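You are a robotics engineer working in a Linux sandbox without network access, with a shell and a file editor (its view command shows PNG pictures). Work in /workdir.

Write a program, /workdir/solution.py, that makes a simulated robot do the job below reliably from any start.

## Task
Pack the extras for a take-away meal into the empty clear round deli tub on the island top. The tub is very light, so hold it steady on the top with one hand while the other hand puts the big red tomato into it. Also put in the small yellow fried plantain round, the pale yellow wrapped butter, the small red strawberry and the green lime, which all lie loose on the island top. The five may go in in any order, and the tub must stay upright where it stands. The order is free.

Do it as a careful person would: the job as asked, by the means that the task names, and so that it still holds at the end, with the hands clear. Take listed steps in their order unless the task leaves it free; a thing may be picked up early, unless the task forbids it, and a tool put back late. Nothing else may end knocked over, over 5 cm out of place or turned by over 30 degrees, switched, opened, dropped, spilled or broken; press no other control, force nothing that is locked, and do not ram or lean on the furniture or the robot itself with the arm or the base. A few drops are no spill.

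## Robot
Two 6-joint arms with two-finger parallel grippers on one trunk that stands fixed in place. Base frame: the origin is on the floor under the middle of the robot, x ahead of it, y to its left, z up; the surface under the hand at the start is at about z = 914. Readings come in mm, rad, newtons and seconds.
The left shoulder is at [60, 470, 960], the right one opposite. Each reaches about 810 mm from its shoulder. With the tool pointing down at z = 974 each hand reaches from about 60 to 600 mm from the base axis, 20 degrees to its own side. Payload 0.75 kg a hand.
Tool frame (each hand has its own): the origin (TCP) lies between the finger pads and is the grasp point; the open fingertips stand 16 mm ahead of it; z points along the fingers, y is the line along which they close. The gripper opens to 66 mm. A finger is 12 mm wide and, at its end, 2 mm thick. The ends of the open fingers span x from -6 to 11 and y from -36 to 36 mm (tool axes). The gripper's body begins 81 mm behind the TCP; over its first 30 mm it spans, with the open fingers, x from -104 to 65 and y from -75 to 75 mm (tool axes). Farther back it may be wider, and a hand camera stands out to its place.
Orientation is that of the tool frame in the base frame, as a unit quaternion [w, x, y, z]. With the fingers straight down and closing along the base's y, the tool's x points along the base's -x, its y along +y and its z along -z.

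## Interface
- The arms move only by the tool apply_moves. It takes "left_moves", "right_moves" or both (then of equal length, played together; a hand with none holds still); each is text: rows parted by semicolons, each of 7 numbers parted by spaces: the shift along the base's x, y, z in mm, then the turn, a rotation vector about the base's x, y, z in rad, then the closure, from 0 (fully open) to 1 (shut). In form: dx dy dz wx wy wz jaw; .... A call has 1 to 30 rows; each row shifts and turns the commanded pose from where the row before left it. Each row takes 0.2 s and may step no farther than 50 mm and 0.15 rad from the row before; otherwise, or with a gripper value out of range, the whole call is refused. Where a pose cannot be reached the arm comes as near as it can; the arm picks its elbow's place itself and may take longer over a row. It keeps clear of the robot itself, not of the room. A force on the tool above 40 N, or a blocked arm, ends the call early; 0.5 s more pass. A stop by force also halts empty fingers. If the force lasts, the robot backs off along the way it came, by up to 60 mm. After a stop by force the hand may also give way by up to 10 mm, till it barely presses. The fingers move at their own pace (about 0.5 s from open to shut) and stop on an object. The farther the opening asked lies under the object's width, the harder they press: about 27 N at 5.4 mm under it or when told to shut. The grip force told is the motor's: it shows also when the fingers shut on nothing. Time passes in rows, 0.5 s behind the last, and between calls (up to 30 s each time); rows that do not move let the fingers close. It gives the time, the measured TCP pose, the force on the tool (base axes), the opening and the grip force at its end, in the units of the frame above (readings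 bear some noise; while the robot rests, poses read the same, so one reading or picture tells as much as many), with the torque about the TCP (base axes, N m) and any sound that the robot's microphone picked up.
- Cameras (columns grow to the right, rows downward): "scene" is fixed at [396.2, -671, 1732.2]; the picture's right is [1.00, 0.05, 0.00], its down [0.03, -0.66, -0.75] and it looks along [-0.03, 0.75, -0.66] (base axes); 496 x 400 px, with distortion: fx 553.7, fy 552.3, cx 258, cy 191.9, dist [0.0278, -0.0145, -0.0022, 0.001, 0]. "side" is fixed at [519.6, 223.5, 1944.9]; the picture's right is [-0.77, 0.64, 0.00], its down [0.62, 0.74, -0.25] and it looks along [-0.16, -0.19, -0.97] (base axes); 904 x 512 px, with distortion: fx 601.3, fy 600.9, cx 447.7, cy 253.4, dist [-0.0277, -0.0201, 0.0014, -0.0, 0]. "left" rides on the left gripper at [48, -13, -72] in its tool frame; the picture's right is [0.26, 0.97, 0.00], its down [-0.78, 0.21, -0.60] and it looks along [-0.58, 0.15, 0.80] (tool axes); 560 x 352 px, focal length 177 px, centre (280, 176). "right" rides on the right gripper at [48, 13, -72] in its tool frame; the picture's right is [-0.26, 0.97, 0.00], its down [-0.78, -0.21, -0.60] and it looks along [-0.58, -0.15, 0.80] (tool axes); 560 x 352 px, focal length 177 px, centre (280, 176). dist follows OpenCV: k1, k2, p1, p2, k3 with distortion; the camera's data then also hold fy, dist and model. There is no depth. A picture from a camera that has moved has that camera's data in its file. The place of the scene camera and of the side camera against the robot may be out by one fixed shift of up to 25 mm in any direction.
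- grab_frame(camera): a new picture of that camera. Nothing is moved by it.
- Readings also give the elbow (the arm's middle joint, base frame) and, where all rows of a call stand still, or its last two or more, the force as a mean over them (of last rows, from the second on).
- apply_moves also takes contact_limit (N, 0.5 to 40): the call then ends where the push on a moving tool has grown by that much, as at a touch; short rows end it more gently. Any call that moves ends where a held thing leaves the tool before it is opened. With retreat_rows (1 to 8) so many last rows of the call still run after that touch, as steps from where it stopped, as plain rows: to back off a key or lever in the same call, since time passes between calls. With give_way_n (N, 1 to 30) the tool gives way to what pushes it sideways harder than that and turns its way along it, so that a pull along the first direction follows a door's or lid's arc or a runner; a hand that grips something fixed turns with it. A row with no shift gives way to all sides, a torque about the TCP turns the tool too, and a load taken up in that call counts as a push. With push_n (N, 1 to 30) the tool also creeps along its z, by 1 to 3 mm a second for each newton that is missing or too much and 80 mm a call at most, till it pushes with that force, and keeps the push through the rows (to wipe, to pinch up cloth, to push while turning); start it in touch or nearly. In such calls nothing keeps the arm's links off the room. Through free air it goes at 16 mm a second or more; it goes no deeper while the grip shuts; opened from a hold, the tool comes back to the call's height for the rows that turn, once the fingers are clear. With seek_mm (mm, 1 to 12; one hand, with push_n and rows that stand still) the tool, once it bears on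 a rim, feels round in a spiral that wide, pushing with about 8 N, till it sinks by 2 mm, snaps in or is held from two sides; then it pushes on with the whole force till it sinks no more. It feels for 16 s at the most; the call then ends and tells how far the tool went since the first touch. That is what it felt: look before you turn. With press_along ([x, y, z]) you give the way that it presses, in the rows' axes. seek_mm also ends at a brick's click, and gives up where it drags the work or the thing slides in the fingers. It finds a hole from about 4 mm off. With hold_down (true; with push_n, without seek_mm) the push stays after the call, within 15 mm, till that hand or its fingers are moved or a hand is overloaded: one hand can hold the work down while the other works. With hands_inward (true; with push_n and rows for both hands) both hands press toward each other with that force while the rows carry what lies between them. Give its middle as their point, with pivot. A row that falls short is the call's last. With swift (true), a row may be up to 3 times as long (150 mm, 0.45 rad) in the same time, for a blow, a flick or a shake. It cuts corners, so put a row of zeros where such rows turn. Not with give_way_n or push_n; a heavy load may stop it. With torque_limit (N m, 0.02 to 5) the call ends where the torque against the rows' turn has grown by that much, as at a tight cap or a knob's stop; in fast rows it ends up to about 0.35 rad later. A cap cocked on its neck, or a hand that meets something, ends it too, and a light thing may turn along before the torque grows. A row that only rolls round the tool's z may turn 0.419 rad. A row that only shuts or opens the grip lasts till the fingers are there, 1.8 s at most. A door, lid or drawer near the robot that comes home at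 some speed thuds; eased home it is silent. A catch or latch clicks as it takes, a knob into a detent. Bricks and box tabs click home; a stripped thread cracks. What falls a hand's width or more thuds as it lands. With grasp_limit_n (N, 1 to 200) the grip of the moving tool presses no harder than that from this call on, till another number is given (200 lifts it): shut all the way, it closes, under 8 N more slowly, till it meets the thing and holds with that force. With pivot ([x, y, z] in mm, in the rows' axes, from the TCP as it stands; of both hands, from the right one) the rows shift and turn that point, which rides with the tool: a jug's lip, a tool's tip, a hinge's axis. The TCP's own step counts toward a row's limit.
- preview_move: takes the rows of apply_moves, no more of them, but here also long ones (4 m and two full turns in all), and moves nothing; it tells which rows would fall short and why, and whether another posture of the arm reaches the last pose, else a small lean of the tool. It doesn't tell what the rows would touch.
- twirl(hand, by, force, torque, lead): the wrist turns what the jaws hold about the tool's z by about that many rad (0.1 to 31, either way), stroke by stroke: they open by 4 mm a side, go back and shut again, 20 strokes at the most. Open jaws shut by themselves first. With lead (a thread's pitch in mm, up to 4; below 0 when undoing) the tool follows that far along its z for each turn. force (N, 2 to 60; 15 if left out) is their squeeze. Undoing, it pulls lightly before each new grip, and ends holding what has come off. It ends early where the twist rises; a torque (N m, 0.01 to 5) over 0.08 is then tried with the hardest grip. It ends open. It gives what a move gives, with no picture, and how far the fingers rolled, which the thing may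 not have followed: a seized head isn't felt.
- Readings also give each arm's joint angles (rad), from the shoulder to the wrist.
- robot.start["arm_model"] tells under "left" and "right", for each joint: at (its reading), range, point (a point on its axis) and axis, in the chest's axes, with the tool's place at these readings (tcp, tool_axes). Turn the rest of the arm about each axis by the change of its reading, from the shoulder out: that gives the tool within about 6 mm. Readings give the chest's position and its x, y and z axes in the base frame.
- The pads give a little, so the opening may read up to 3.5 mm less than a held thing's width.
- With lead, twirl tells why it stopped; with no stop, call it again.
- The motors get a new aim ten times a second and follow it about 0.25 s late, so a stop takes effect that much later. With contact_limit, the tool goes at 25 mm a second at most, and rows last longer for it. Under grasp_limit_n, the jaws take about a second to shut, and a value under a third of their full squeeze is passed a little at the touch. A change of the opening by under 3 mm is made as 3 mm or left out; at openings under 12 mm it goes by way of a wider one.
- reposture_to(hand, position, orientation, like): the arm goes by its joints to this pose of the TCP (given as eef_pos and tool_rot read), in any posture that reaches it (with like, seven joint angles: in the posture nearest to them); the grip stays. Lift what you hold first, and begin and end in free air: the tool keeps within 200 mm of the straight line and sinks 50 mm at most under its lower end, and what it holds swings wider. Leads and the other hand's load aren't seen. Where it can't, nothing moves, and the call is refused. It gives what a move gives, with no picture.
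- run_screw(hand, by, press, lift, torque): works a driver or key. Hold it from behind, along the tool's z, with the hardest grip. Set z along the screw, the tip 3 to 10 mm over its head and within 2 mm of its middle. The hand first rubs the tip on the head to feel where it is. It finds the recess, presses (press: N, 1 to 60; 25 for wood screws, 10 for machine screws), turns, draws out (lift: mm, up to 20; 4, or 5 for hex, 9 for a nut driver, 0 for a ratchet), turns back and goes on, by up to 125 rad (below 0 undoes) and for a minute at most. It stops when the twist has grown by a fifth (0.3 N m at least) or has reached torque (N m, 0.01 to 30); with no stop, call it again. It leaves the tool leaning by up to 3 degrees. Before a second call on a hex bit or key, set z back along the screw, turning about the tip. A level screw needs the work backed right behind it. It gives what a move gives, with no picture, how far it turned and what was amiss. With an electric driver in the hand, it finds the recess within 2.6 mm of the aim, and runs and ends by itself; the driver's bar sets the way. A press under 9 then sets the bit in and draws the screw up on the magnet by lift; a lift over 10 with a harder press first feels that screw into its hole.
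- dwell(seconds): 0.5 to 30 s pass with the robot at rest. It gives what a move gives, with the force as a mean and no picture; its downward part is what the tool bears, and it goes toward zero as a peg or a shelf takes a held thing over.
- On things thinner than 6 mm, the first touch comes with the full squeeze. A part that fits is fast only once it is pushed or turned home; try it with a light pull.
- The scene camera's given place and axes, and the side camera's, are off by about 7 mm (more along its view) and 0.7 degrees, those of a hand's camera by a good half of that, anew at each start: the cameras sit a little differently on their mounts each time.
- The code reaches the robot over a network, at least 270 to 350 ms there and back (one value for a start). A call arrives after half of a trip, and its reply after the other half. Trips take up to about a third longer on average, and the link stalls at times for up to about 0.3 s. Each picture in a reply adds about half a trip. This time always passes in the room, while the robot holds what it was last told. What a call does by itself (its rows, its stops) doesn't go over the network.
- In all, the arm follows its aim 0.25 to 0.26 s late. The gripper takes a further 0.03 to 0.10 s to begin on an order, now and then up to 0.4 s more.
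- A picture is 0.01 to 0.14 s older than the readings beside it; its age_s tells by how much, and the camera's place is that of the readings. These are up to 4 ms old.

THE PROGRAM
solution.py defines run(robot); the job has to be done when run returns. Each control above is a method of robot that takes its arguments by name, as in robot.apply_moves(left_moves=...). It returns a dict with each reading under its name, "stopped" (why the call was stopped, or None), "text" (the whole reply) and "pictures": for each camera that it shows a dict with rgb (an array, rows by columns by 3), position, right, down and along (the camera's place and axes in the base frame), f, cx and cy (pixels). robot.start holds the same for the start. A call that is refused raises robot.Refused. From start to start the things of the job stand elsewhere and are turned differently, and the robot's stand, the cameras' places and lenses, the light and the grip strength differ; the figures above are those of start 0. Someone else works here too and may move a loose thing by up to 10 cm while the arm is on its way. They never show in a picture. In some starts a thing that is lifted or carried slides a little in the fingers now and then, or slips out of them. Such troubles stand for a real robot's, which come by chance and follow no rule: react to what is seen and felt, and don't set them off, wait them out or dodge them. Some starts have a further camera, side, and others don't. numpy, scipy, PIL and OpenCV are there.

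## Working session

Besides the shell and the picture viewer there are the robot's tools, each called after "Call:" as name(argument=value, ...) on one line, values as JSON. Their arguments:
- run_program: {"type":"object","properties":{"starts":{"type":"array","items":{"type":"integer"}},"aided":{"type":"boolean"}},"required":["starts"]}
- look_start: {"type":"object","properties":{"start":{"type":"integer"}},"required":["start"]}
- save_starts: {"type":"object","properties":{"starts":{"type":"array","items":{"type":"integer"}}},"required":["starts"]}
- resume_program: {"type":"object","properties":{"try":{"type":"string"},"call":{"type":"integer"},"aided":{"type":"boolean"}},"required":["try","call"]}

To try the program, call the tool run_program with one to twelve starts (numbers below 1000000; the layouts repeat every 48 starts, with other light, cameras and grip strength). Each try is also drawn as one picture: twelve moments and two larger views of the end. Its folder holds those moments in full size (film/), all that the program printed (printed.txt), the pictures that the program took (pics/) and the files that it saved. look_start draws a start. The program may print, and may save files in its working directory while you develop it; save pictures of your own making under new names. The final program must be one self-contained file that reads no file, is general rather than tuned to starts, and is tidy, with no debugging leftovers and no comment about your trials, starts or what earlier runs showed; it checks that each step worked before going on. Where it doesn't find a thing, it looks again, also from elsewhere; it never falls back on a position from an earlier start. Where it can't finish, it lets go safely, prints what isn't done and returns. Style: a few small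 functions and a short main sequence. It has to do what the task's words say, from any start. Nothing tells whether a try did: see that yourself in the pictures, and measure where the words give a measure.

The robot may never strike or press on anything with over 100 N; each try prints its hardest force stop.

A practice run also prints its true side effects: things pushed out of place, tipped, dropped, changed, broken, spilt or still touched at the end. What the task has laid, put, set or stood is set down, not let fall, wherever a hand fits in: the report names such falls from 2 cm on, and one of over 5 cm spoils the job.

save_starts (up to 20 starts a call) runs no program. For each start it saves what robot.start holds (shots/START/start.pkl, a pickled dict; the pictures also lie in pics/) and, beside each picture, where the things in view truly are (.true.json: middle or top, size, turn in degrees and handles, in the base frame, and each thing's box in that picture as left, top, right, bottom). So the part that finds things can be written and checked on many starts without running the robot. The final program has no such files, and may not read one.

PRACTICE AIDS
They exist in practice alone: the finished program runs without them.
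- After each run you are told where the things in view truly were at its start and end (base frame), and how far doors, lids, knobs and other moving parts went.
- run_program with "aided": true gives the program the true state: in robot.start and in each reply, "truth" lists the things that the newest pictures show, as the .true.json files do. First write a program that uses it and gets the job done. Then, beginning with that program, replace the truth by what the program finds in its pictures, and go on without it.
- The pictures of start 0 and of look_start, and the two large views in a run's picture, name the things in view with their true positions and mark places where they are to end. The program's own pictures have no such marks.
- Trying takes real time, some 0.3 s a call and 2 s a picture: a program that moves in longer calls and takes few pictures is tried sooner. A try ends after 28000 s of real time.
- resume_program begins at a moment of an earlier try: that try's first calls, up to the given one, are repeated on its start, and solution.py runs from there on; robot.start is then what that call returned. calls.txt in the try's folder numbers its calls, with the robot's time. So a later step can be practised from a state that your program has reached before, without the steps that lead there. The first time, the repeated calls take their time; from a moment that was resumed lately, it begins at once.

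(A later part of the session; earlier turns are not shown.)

View /tmp/m.png

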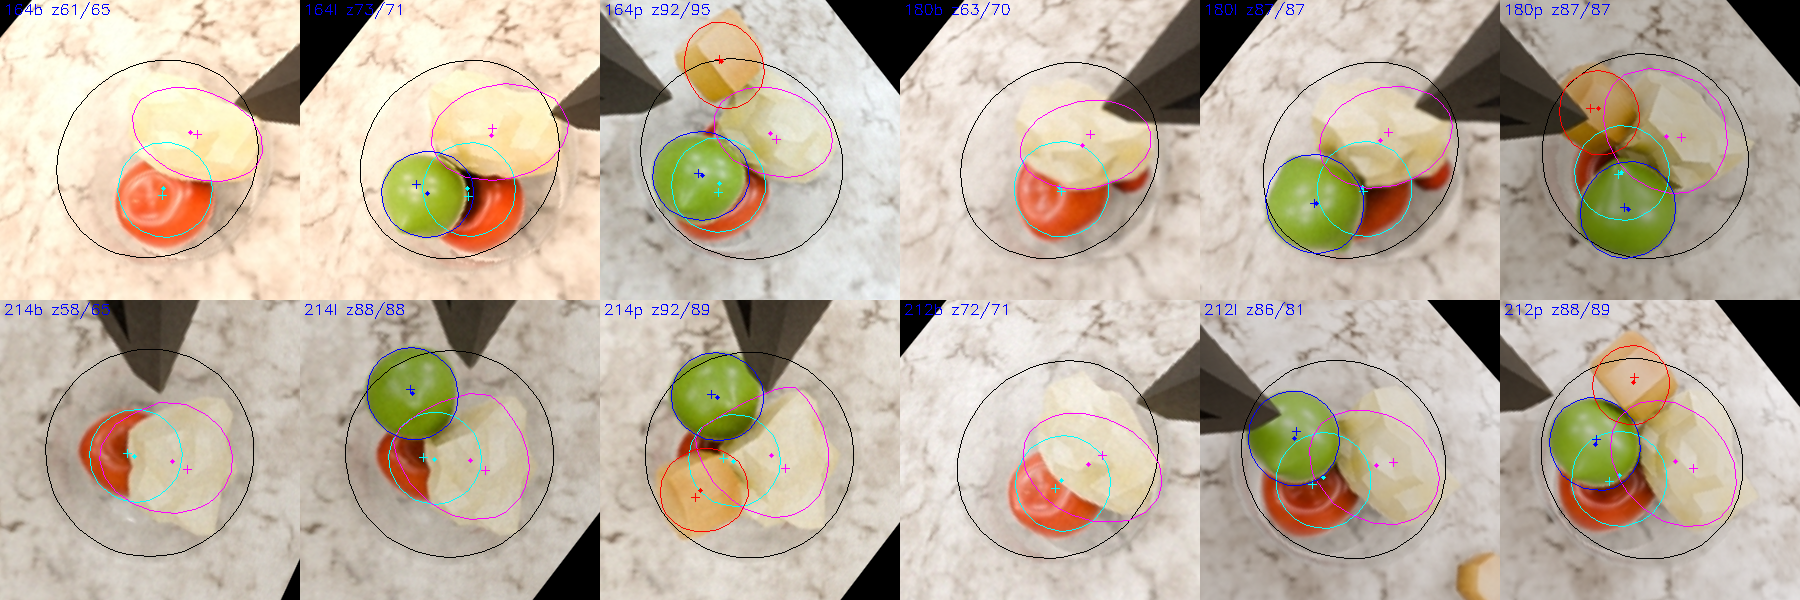

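```bash
cd /workdir/dev; ls; wc -l core.py find.py plan.py job.py; cat build.sh
```

```text
a.py
b.py
base_0_0.8_24.pkl
base_1_0.8_24.pkl
build.sh
butter_pts.npy
c.py
common.py
core.py
d1.py
d2.py
d3.py
d4.py
d5.py
d6.py
d7.py
d8.py
d9.py
debug.py
e.py
e10.py
e11.py
e12.py
e13.py
e2.py
e3.py
e4.py
e5.py
e6.py
e7.py
e8.py
e9.py
end1.png
endview.py
final.py
final_023.py
final_028.py
find.py
g1.py
g2.py
g3.py
g4.py
g5.py
h1.py
h2.py
h3.py
hull_butter.npy
job.py
job1.sh
kin.py
lg.py
m.py
m1.py
m2.py
m3.py
n0.txt
n1.txt
o0.txt
o1.txt
o2.txt
oa.txt
ob.txt
old1
old2
old3
old4
old5
old6
old7
orders.py
p0.txt
p1.py
p1.txt
p2.py
pk.py
pk2.py
pk3.py
pk4.py
pk5.py
plan.py
q1.py
q2.py
q3.py
q4.py
q5.py
q6.py
q7.py
q7b.py
q8.py
q9.py
r3.sh
r4.sh
rs.py
rs1.py
s1.py
s116.png
scan.sh
sim.py
sim2.py
sim3.py
sim4.py
sq.py
sv.sh
t1.py
t10.py
t11.py
t12.py
t13.py
t13m.py
t14.py
t2.py
t3.py
t4.py
t5.py
t6.py
t7.py
t8.py
t9.py
v.py
v2.py
va.py
vb.py
vis.py
w.sh
x1.py
x2.py
  462 core.py
  152 find.py
  220 plan.py
  332 job.py
 1166 total
#!/bin/sh
cd /workdir/dev
cat core.py find.py plan.py job.py > final.py
if [ "$1" = final ]; then cp final.py ../solution.py; else cat final.py debug.py $1 > ../solution.py; fi
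python3 -m py_compile ../solution.py && wc -l final.py; rm -rf ../__pycache__
```

```bash
cd /workdir/dev; cat plan.py
```

```text
# ---------------------------------------------------------------- planning

BODY = np.array([[[-30, -75, -98], [30, 75, -68]], [[-30, -30, -240], [30, 30, -98]],
                 [[-104, -30, -131], [-30, 30, -90]], [[30, -35, -88], [65, 35, -62]]])   # boxes in tool axes
FINGER = np.array([[[-9, 0, 1], [11, 9, 16]], [[-16, 0, -18], [16, 17, 1]], [[-27, 0, -68], [28, 25, -18]]])
TIPS = np.array([[x, y, 16] for x in (-4, 7) for y in (-35, 35)])


def edges(box):
    lines = [np.linspace(low, high, 2 + (high - low) // 8) for low, high in box.T]
    points = np.stack(np.meshgrid(*lines), -1).reshape(-1, 3)
    return points[((points == box[0]) | (points == box[1])).sum(1) > 1]


def hand_points(width):
    """Points along the edges of the hand at this opening, in tool axes."""
    back = np.arange(0, 85, 4)
    fingers = [np.c_[x, side * (width / 2 + y), 16 - back] for side in (-1, 1) for y in (0 * back, 2 + 0.45 * back)
               for x in (np.maximum(-4 - 0.35 * back, -27), 0 * back, np.minimum(7 + 0.34 * back, 28))]
    return np.vstack(fingers + [edges(box) for box in BODY])


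def skin(food, frame):
    """Points all over a food that lies at this frame."""
    up = np.linspace(-1, 1, 160)
    around, girth = 2.4 * np.arange(160), np.sqrt(1 - up ** 2)
    heights = np.clip(up + food.flat * (up - 0.65), -1, 1.2)
    return placed(frame, np.c_[girth * np.cos(around), girth * np.sin(around), heights] * food.half)


def relief(tub, foods):
    """For each map cell, the height of what stands there."""
    x, y = np.ogrid[MAP_X:MAP_X + MAP_ROWS, MAP_Y:MAP_Y + MAP_COLS]
    radii = [FOOT_RADIUS - WALL, RIM_RADIUS - WALL, RIM_RADIUS + 2, RIM_RADIUS + 2.1]
    heights = np.interp(np.hypot(x - tub[0], y - tub[1]), radii, [FLOOR, RIM, RIM, TOP])
    for food in foods:
        form = food.frame[:3, :3] / food.half ** 2 @ food.frame[:3, :3].T
        dx, dy = x - food.frame[0, 3], y - food.frame[1, 3]
        slant = form[2, 0] * dx + form[2, 1] * dy
        bulge = slant ** 2 - form[2, 2] * (form[0, 0] * dx ** 2 + 2 * form[0, 1] * dx * dy + form[1, 1] * dy ** 2 - 1)
        heights = np.maximum(heights, (bulge > 0) * (food.frame[2, 3] + (np.sqrt(np.abs(bulge)) - slant) / form[2, 2]))
    return np.float32(heights)


def widened(heights, margin):
    """The relief with everything grown sideways by the margin."""
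    return cv2.dilate(heights, cv2.getStructuringElement(cv2.MORPH_ELLIPSE, (2 * margin + 1, 2 * margin + 1)))


def sunk(frames, points, heights):
    """For each pose, how deep the points that ride with it lie under the relief."""
    x, y, z = np.moveaxis(placed(frames, points), -1, 0)
    cells = np.int32(x - MAP_X + 0.5).clip(0, MAP_ROWS - 1), np.int32(y - MAP_Y + 0.5).clip(0, MAP_COLS - 1)
    return (heights[cells] - z).max(-1)


def crowding(frames, points, holds, width):
    """How deep the points at these poses, or on their way down to them, reach into the room of the holding hand."""
    finger = FINGER + [0, width / 2, 0] + [[-3], [3]]
    boxes = np.vstack([BODY + [[-14], [14]], finger, finger[:, ::-1] * [1, -1, 1]])
    stages = [placed(np.float32(np.linalg.inv(holds) @ raised(frames, height)), np.float32(points[start::3]))
              for start, height in enumerate((0, 25, 60))]
    seen = np.concatenate(stages, axis=1).T.copy()
    return sum(np.minimum(seen - low, high - seen).min(0).max(0).clip(0)
               for low, high in np.float32(boxes)[..., None, None])


def awkwardness(arm, frames, rise):
    """The cost of poses from which the hand has to rise so far."""
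    yaw = np.abs(yaw_of(frames))
    return (5 * (arm.strain(frames) + arm.strain(raised(frames, rise))) + 200 * np.maximum(yaw - 2.7, 0)
            + 0.7 * yaw + 12 * (1 + frames[:, 2, 2]))


def near(frame, low, high):
    """Bounds narrowed to about the lean and yaw of a pose, if one is given."""
    if frame is None:
        return low, high
    angles = tool_angles(frame[:3, :3])
    return np.r_[angles - [0.1, 0.1, 0.3], low[3:]], np.r_[angles + [0.1, 0.1, 0.3], high[3:]]


def plan_grasp(arm, food, heights, like=None):
    """A pose with the food just behind the fingertips, and its cost. An oblong food is taken aslant, to be upended."""
    points, heights = hand_points(66), widened(heights, 7)
    belly = raised(food.frame, -food.oblong * 0.2 * food.half[2] * abs(food.frame[2, 2]))[:3, 3]

    def frames(values):
        axes = tool_axes(values)
        tool = pose(belly - axes @ food.in_hand, axes)
        return raised(tool, np.maximum(TOP + 5 - placed(tool, TIPS)[..., 2].min(-1), 0))

    def cost(values):
        tool = frames(values)
        width = 2 * np.linalg.norm(tool[:, :3, 1] @ food.frame[:3, :3] * food.half, axis=1)
        slant = np.minimum(np.abs(tool[:, :3, 2] @ food.frame[:3, 1]), 0.72)
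        return (awkwardness(arm, tool, 25) + 5 * np.maximum(sunk(tool, points, heights), 0)
                + 30 * np.abs(tool[:, 2, 1]) + food.oblong * (2 * (width - 2 * food.half[0]) - 20 * slant))

    values, least = search(cost, *near(like, [-0.3, -1, -2.7], [1, 1, 2.7]))
    return frames(values), least


class Lowering:
    """Rates the ways of lowering a held food into the tub: it is to come to lie low, and by the wall."""

    LOW, HIGH = [-0.6, -1, -2.7, -1, -1], [1, 1, 2.7, 1, 1]   # leans, yaw and the place in the tub

    def __init__(self, arm, food, grip, tub, heights):
        self.arm, self.food, self.grip, self.tub = arm, food, grip, tub
        self.load, self.hand = skin(food, grip), hand_points(2 * np.linalg.norm(grip[1, :3] * food.half) + 5)
        self.heights, self.wide = heights, widened(heights, 2)

    def frames(self, values):
        """Poses as low as they go, and the gaps that are then left under the food."""
        axes = tool_axes(values[:, :3])
        place = values[:, 3:5] / np.maximum(np.hypot(*values.T[3:5]), 1)[:, None] * self.food.radius
        tool = pose(np.c_[self.tub + place, np.zeros(len(values))] - axes @ self.grip[:3, 3], axes)
        resting = sunk(tool, self.load, self.heights)
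        height = np.maximum(resting + 2, sunk(tool, self.hand, self.wide) + 1)
        return raised(tool, height), height - resting

    def cost(self, values, hold=None):
        tool, gap = self.frames(values)
        lies, out = tool @ self.grip, np.hypot(*values.T[3:5])
        cost = lies[:, 2, 3] - FLOOR - self.food.snug * gap + 2 * np.maximum(gap - 35, 0)
        cost += 2 * np.maximum(lies[:, 2, 3] - RIM - self.food.half[0], 0)   # from higher up it could roll off
        cost += 22 * np.abs(out - 0.95) + awkwardness(self.arm, tool, 25)
        if self.food.oblong:
            facing = np.abs((lies[:, :2, 0] * values[:, 3:5]).sum(1)) / (out + 1e-6)
            cost += 30 * np.linalg.norm(lies[:, :2, 1], axis=1) + 50 * (1 - facing)
        if hold:
            cost += 5 * crowding(tool, np.vstack([self.hand, self.load]), *hold)
        return cost

    def best(self, hold=None, like=None):
        """The pose at which to let go, the gap under the food, and the cost."""
        values, least = search(lambda values: self.cost(values, hold), *near(like, self.LOW, self.HIGH))
        tool, gap = self.frames(values[None])
        return tool[0], gap[0], least


def pinches(tub, values):
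    """Poses that pinch the tub's wall, by bearing, lean along the wall, and side of the camera."""
    bearing, lean, flip = values.T
    outward = np.c_[np.cos(bearing), np.sin(bearing), 0 * bearing]
    along, up = np.cross(UP, outward), 0.996 * UP + 0.09 * outward
    ahead = np.sin(lean)[:, None] * along - np.cos(lean)[:, None] * up
    closing = np.cross(along, up) * np.where(flip > 0, -1, 1)[:, None] * np.where(lean > 0, -1, 1)[:, None]
    depth, lead = 3 + 7 * np.cos(lean) ** 2, 15.5 * np.sin(lean)
    tip = np.r_[tub, RIM] + (RIM_RADIUS - 1.5) * outward - depth[:, None] * up + lead[:, None] * along
    return pose(tip - 16 * ahead, np.stack([np.cross(closing, ahead), closing, ahead], -1))


def presses(tub, values):
    """Poses that lay the open fingers on the rim, by bearing and lean."""
    bearing, lean = values.T
    axes = tool_axes(np.c_[lean * np.cos(bearing), lean * np.sin(bearing), bearing])
    touch = np.r_[tub, RIM] - 41 * np.c_[np.cos(bearing), np.sin(bearing), 0 * bearing]
    return pose(touch - axes @ [10, 0, 5], axes)


def plan_hold(holder, lowering):
    """A hold on the tub that leaves the other hand room: its pose and opening, and the cost of both hands."""
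    body, heights, plans = np.vstack([edges(box) for box in BODY]), widened(lowering.heights, 6), []
    for poses, width, low, high, extra in ((pinches, 4, [-np.pi, -1.1, -1], [np.pi, 1.1, 0.5], 0),
                                           (presses, 66, [-1.6, 1.15], [1.6, 1.35], 25)):
        def cost(values):
            holds = poses(lowering.tub, values[:, 5:])
            return (lowering.cost(values, (holds, width)) + 5 * np.maximum(sunk(holds, body, heights) + 4, 0)
                    + 5 * holder.strain(holds) + 200 * np.maximum(np.abs(yaw_of(holds)) - 2.7, 0))

        values, least = search(cost, lowering.LOW + low, lowering.HIGH + high)
        plans.append(((poses(lowering.tub, values[None, 5:])[0], width), least + extra))
    return min(plans, key=lambda plan: plan[1])


def plan_press(arm, point, heights):
    """A pose with the nearly shut fingertips at a point, clear of all that is around it."""
    points, heights = hand_points(12), widened(heights, 3)

    def frames(values):
        axes = tool_axes(values)
        return pose(point - 16 * axes[..., 2], axes)

    return frames(search(lambda values: awkwardness(arm, frames(values), 45)
                         + 2 * np.maximum(sunk(frames(values), points, heights), 0), [-0.3, -1, -2], [1, 1, 2])[0])


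def plan_look(arm, point):
    """A pose from which the hand's camera looks down on a point as steeply as the arm allows."""
    sight = np.array([-50, 0, 170])

    def frames(values):
        axes = tool_axes(values)
        return pose(point - axes @ (arm.mount[:3, 3] + sight), axes)

    return frames(search(lambda values: awkwardness(arm, frames(values), 20) + 0.15 * (tool_axes(values) @ sight)[:, 2],
                         [-0.3, -1, -2], [1, 1, 2])[0])


def plan_handover(arm, partner, heights, bare):
    """A pose that sets the held food down as it lay before, on free top where the other hand reaches it."""
    axes = arm.load.frame[:3, :3] @ arm.grip[:3, :3].T
    room = cv2.distanceTransform(np.uint8((bare > 0) & (heights <= TOP)), cv2.DIST_L2, 5)
    points, load, heights = hand_points(66), skin(arm.load, arm.grip), np.maximum(widened(heights, 10), TOP)

    def frames(values):
        tool = pose(np.c_[values[:, :2], 0 * values[:, 0]], turn(values[:, 2:] * UP) @ axes)
        return raised(tool, TOP + 2 - placed(tool, load)[..., 2].min(1))

    def cost(values):
        tool = frames(values)
        return (awkwardness(arm, tool, 25) + 5 * np.maximum(sunk(tool, points, heights), 0)
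                + 0.5 * np.maximum(70 - room[tuple(np.int32(values[:, :2] - [MAP_X, MAP_Y]).T)], 0)
                + 0.15 * np.maximum(np.linalg.norm(values[:, :2] - partner.shoulder[:2], axis=1) - 560, 0))

    return frames(search(cost, [280, -250, -1.5], [600, 250, 1.5])[0][None])[0]
```

```bash
cd /workdir/dev; cat job.py
```

```text
# ---------------------------------------------------------------- the job

class Job:
    """What is known of the top, and the steps of packing."""

    def __init__(self, robot):
        self.robot = robot
        self.arms = [Arm(robot, "left"), Arm(robot, "right")]
        self.foods = menu()
        self.tub = self.top = self.scene_pose = None
        self.holder = None   # the arm that is at the tub to steady it

    def other(self, arm):
        return self.arms[arm is self.arms[0]]

    def heights(self, without=None):
        """The relief of the tub and of the foods that are not in a hand."""
        loads = [without] + [arm.load for arm in self.arms]
        return relief(self.tub, [food for food in self.foods if food.frame is not None and food not in loads])

    # looking

    def scene(self):
        view = View(self.robot.grab_frame(camera="scene")["pictures"]["scene"])
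        view.pose = view.pose if self.scene_pose is None else self.scene_pose
        return view

    def look(self, arm):
        """Take a picture with a hand's camera, and learn from it where the hand is."""
        view = arm.snap()
        if self.top.place(view, 50):
            arm.trust(view)
        return view

    def tour(self, top, shift):
        """Pictures from above the top by both hands, each with its matches and its place as read."""
        shots = []
        for arm in self.arms:
            for x, y, z, lean in TOUR:
                axes = tool_axes([lean, -0.1 * arm.outward, -0.2 * arm.outward])
                arm.move(pose([x + shift, (y - shift) * arm.outward, z], axes))
                view = arm.snap()
                matches = top.place(view)
                if matches:
                    arm.trust(view)
                    shots.append((view, matches, (arm.read @ arm.mount)[:3, 3]))
            self.park(arm)
        if len(shots) < 2:
            raise Setback("the cameras do not show the island top")
        return zip(*shots)

    def survey(self, shift):
        """Map the top, from places shifted by so many mm, and find the tub and the foods."""
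        scene, rough, first = self.scene(), TopMap(), self.top is None
        rough.add(scene)
        views, matches, places = self.tour(rough, shift)
        adjust(scene, views, matches, places)
        self.scene_pose, self.top, views = scene.pose, TopMap(), [scene, *views]
        for view in views:
            self.top.add(view)
        self.top.bare = rough.bare
        for arm in self.arms:
            arm.error[:3, 3] = 0
        self.find_tub(views, 130)
        for food in self.foods:
            if (not food.packed or food.strayed(views, self.tub)) and food.find(views, self.tub) and first:
                food.note_lookalikes(views, self.tub)

    def find_tub(self, views, far=25):
        """Find the tub no farther than this from where it was; gives how far it has moved."""
        evidence = sum(tub_evidence(view, self.top) for view in views)
        if self.tub is None:
            evidence *= cv2.blur(np.float32(self.top.bare), (121, 121))
        else:
            x, y = np.ogrid[MAP_X:MAP_X + MAP_ROWS, MAP_Y:MAP_Y + MAP_COLS]
            away = np.hypot(x - self.tub[0], y - self.tub[1])
            if evidence[away < 115].max() > evidence[away < far].max() + 2.5:
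                raise Setback("the tub is not where it was")
            evidence = evidence - np.interp(away, [0, 4, 12, far, far + 5], [0, 1, 3, 3, 50]) * np.sqrt(len(views))
        found = np.unravel_index(evidence.argmax(), evidence.shape) + np.array([MAP_X, MAP_Y], float)
        shift, self.tub = found - (found if self.tub is None else self.tub), found
        for food in self.foods:
            if food.packed:
                food.frame[:2, 3] += shift
        return np.linalg.norm(shift)

    def follow(self, food, views):
        """Find a loose food again; gives how far it has moved."""
        before = food.frame
        if not food.find(views, self.tub) or food.packed:
            raise Setback(f"the {food.name} is not where it was")
        return apart(food.frame, before)

    # moving

    def clear(self, arm, frames):
        """The height of the TCP from which the open hand and its load clear all things at these poses."""
        points = np.vstack([hand_points(66)] + ([skin(arm.load, arm.grip) + [0, 0, 15]] if arm.load else []))
        return (frames[..., 2, 3] + sunk(frames, points, np.maximum(widened(self.heights(), 15), TALLEST))).max() + 12

    def travel(self, arm, target):
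        """Go clear of all things to this pose, or to above it."""
        level = self.clear(arm, np.array([arm.pose, *arm.path(target, 15)]))
        arm.rise(level - arm.pose[2, 3])
        arm.move(raised(target, max(level - target[2, 3], 0)))

    def park(self, arm):
        place = pose([290, 420 * arm.outward, 1130], tool_axes([0.3, 0, 0]))
        if np.linalg.norm(arm.pose[:3, 3] - place[:3, 3]) > 25:
            arm.rise(1080 - arm.pose[2, 3])
            arm.move(place, 45)

    def let_go(self, arm, gap=6):
        """Open a little, rise and open fully. Fingers that jam against the tub's wall first go higher."""
        width = min(arm.width + gap, 66)
        for _ in range(3):
            arm.open_to(width)
            if arm.width > width - 1.5:
                break
            arm.open_to(0)
            arm.rise(8, pace=4, fine=True)
        in_empty_tub = over_tub(arm.pose, self.tub) and not any(food.packed for food in self.foods)
        if in_empty_tub or arm.width < width - 0.4:
            arm.open_to(arm.width - 3)   # fingers that touch the wall from within would lift the light tub
        if arm.load:
            arm.load.frame, arm.load = arm.pose @ arm.grip, None
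        arm.rise(25, pace=10, fine=True)
        arm.rise(self.clear(arm, arm.pose) - arm.pose[2, 3])
        arm.open_to(66)

    # steps

    def pick(self, arm, food):
        """Come above a loose food, look where it lies now, grip it and lift it."""
        self.park(self.other(arm))
        for _ in range(4):
            grasp, cost = plan_grasp(arm, food, self.heights(food))
            if cost > HOPELESS:
                raise Setback(f"the {food.name} is out of reach")
            self.travel(arm, raised(grasp, 60))
            if self.follow(food, [self.look(arm), self.scene()]) < 12:
                break
        else:
            raise Setback(f"the {food.name} does not lie still")
        grasp, _ = plan_grasp(arm, food, self.heights(food), grasp)
        arm.hover(grasp, max(food.half[2] + 15 - food.in_hand[2], 25))
        if food.agreement(food.frame, [arm.snap()]) < 0.45:
            raise Setback(f"the {food.name} is not between the fingers")
        if arm.lower(grasp) > 2 + 4 * food.tries:
            raise Setback(f"the fingers do not get round the {food.name}")
        arm.force = food.force
        arm.open_to(0)
        if food.oblong:
            self.feel_for_belly(arm, food, grasp)
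        arm.load, arm.grip = food, np.linalg.inv(arm.pose) @ food.frame
        arm.grip[1, 3] = 0
        self.check_grip(arm)
        arm.rise(25, pace=12, fine=True)
        self.check_grip(arm)

    @staticmethod
    def feel_for_belly(arm, food, grasp):
        """A food that tapers is safely held only at its thickest: grip anew along it while the grip is too narrow."""
        ahead, step = food.frame[:3, 1] * np.sign(food.frame[:3, 1] @ grasp[:3, 2]), -9
        for _ in range(2):
            before = arm.width
            if 0.6 < before / (2 * food.half[0]) < 0.92:
                grasp = pose(grasp[:3, 3] + step * ahead, grasp[:3, :3])
                arm.open_to(62)
                arm.lower(grasp)
                arm.open_to(0)
                step = -6 if arm.width > before else 17

    @staticmethod
    def holds(arm):
        return arm.load is not None and 0.6 < arm.width / (2 * arm.load.half[0]) < 1.35

    def check_grip(self, arm):
        if not self.holds(arm):
            raise Setback(f"the {arm.load.name} is not in the hand")

    def set_down(self, arm):
        """Set the held food down on free top between the arms."""
        place = plan_handover(arm, self.other(arm), self.heights(), self.top.bare)
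        self.travel(arm, place)
        self.look(arm)
        self.check_grip(arm)
        arm.hover(place)
        arm.lower(place)
        self.let_go(arm)

    def lowering(self, arm, food):
        """The ways of lowering a food with this hand, as it is held or as it would be."""
        grip = arm.grip if arm.load else pose(food.in_hand, tool_axes([0.8 * food.oblong, 0, np.pi / 2]))
        return Lowering(arm, food, grip, self.tub, self.heights(food))

    def hold_tub(self, holder, arm):
        """Take hold of the tub, out of the other hand's way; gives the hold, or None if it is out of reach."""
        aside = np.r_[self.tub + [-80, 230 * arm.outward], 1000]
        self.travel(arm, pose(aside, tool_axes([0.15, -0.15 * arm.outward, 0])))
        self.check_grip(arm)
        for _ in range(3):
            before, (hold, width), cost = self.tub, *plan_hold(holder, self.lowering(arm, arm.load))
            if cost > HOPELESS + 150:
                print("Not done: the other hand does not reach the tub to steady it.")
                return None
            self.holder = holder
            holder.open_to(max(width, 30))
            self.travel(holder, raised(hold, 45))
            if self.find_tub([self.look(holder), self.scene()]) < 10:
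                break
        hold[:2, 3] += self.tub - before
        holder.hover(hold)
        if width < 66:
            holder.lower(hold)
            holder.force = 5
            holder.open_to(0)
        else:
            holder.lower(raised(hold, 5))
            holder.send([np.zeros(6)] * 10, push_n=2, press_along=[0, 0, -1], hold_down=True)
        if abs(holder.pose[2, 3] - hold[2, 3]) > 14 or width < 66 and not 1.5 < holder.width < 12:
            raise Setback("the fingers missed the tub")
        return holder.pose, width

    def release_tub(self):
        if self.holder:
            self.park(self.other(self.holder))
            self.let_go(self.holder, 18)
            self.holder = None

    def put_in(self, arm, hold=None):
        """Lower the held food into the tub, clear of the hand that holds the tub if one does, and let go."""
        food = arm.load
        for _ in range(3):
            release, _, _ = self.lowering(arm, food).best(hold)
            self.travel(arm, release)
            view = self.look(arm)
            if hold or self.find_tub([view, self.scene()]) < 10:
                break
        self.check_grip(arm)
        release, gap, _ = self.lowering(arm, food).best(hold, release)
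        arm.hover(release)
        arm.lower(release)
        self.check_grip(arm)
        self.let_go(arm)
        food.frame, food.packed = raised(food.frame, -gap), True

    def check_packed(self, arm, food):
        """Look into the tub: the food has to be there, and what lies on top may have shifted."""
        self.travel(arm, plan_look(arm, np.r_[self.tub, RIM]))
        views = [self.look(arm), self.scene()]
        self.find_tub(views)
        for upper in self.foods:
            if upper is not food and upper.packed and upper.frame[2, 3] > RIM - 22:
                upper.find(views, self.tub)
        if not (food.find(views, self.tub) and food.packed):
            raise Setback(f"the {food.name} is not seen in the tub")

    def tuck_in(self, arm, food):
        """Press a food that is wedged above the rim gently down, so that its neighbours make room."""
        depth = food.frame[2, 3] - RIM + 12
        press = plan_press(arm, food.frame[:3, 3] + (food.half.mean() - depth) * UP, self.heights(food))
        self.travel(arm, press)
        self.look(arm)
        arm.open_to(12)
        arm.hover(press, depth + 15)
        arm.lower(press, 8)
        self.let_go(arm, 0)
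        self.check_packed(arm, food)

    def pack(self, food):
        """Put one food in, with the hand that gets it lowest; the other hand brings it over if need be."""
        food.tries += 1
        if food.frame is None:
            raise Setback(f"the {food.name} is not in sight")
        costs = {arm: plan_grasp(arm, food, self.heights(food))[1] for arm in self.arms}
        reaches = {arm: costs[arm] < min(costs.values()) + 8 for arm in self.arms}
        arm = min(self.arms, key=lambda arm: self.lowering(arm, food).best()[2] + 8 * (not reaches[arm]))
        partner = self.other(arm)
        if not reaches[arm]:
            self.pick(partner, food)
            self.set_down(partner)
        self.pick(arm, food)
        hold = self.hold_tub(partner, arm) if food.name == "tomato" else None
        self.put_in(arm, hold)
        self.release_tub()
        self.check_packed(partner if hold else arm, food)
        if food.frame[2, 3] > RIM - 2 and not food.oblong:
            self.tuck_in(arm, food)

    def free_hands(self):
        """Let go of the tub, set down what is held, and bring both hands clear."""
        for arm in self.arms:
            if self.holds(arm):
                arm.rise(self.clear(arm, arm.pose) - arm.pose[2, 3])
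            elif arm is not self.holder and (arm.jaw or arm.pose[2, 3] < 1080):
                self.let_go(arm, 6 if arm.width > 12 else 20)
        self.release_tub()
        for arm in sorted(self.arms, key=self.holds):
            if arm.load:
                self.set_down(arm)
            self.park(arm)

    def waiting(self):
        """The foods that are still to be packed; one that gives trouble waits for the others."""
        foods = [food for food in self.foods if not food.packed and food.tries < 6]
        return sorted(foods, key=lambda food: food.tries // 3)


def attempt(step, *arguments):
    """Whether the step worked."""
    try:
        step(*arguments)
        return True
    except Setback as setback:
        print("Setback:", setback)
        return False


def run(robot):
    job = Job(robot)
    for shift in [0, 20, -20, 40] * 4:
        if attempt(job.survey, shift):
            if not job.waiting():
                break
            all(attempt(job.pack, food) for food in job.waiting())
        any(attempt(job.free_hands) for _ in range(3))
    for food in job.foods:
        if not food.packed:
            print(f"Not done: the {food.name} is not in the tub.")
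```

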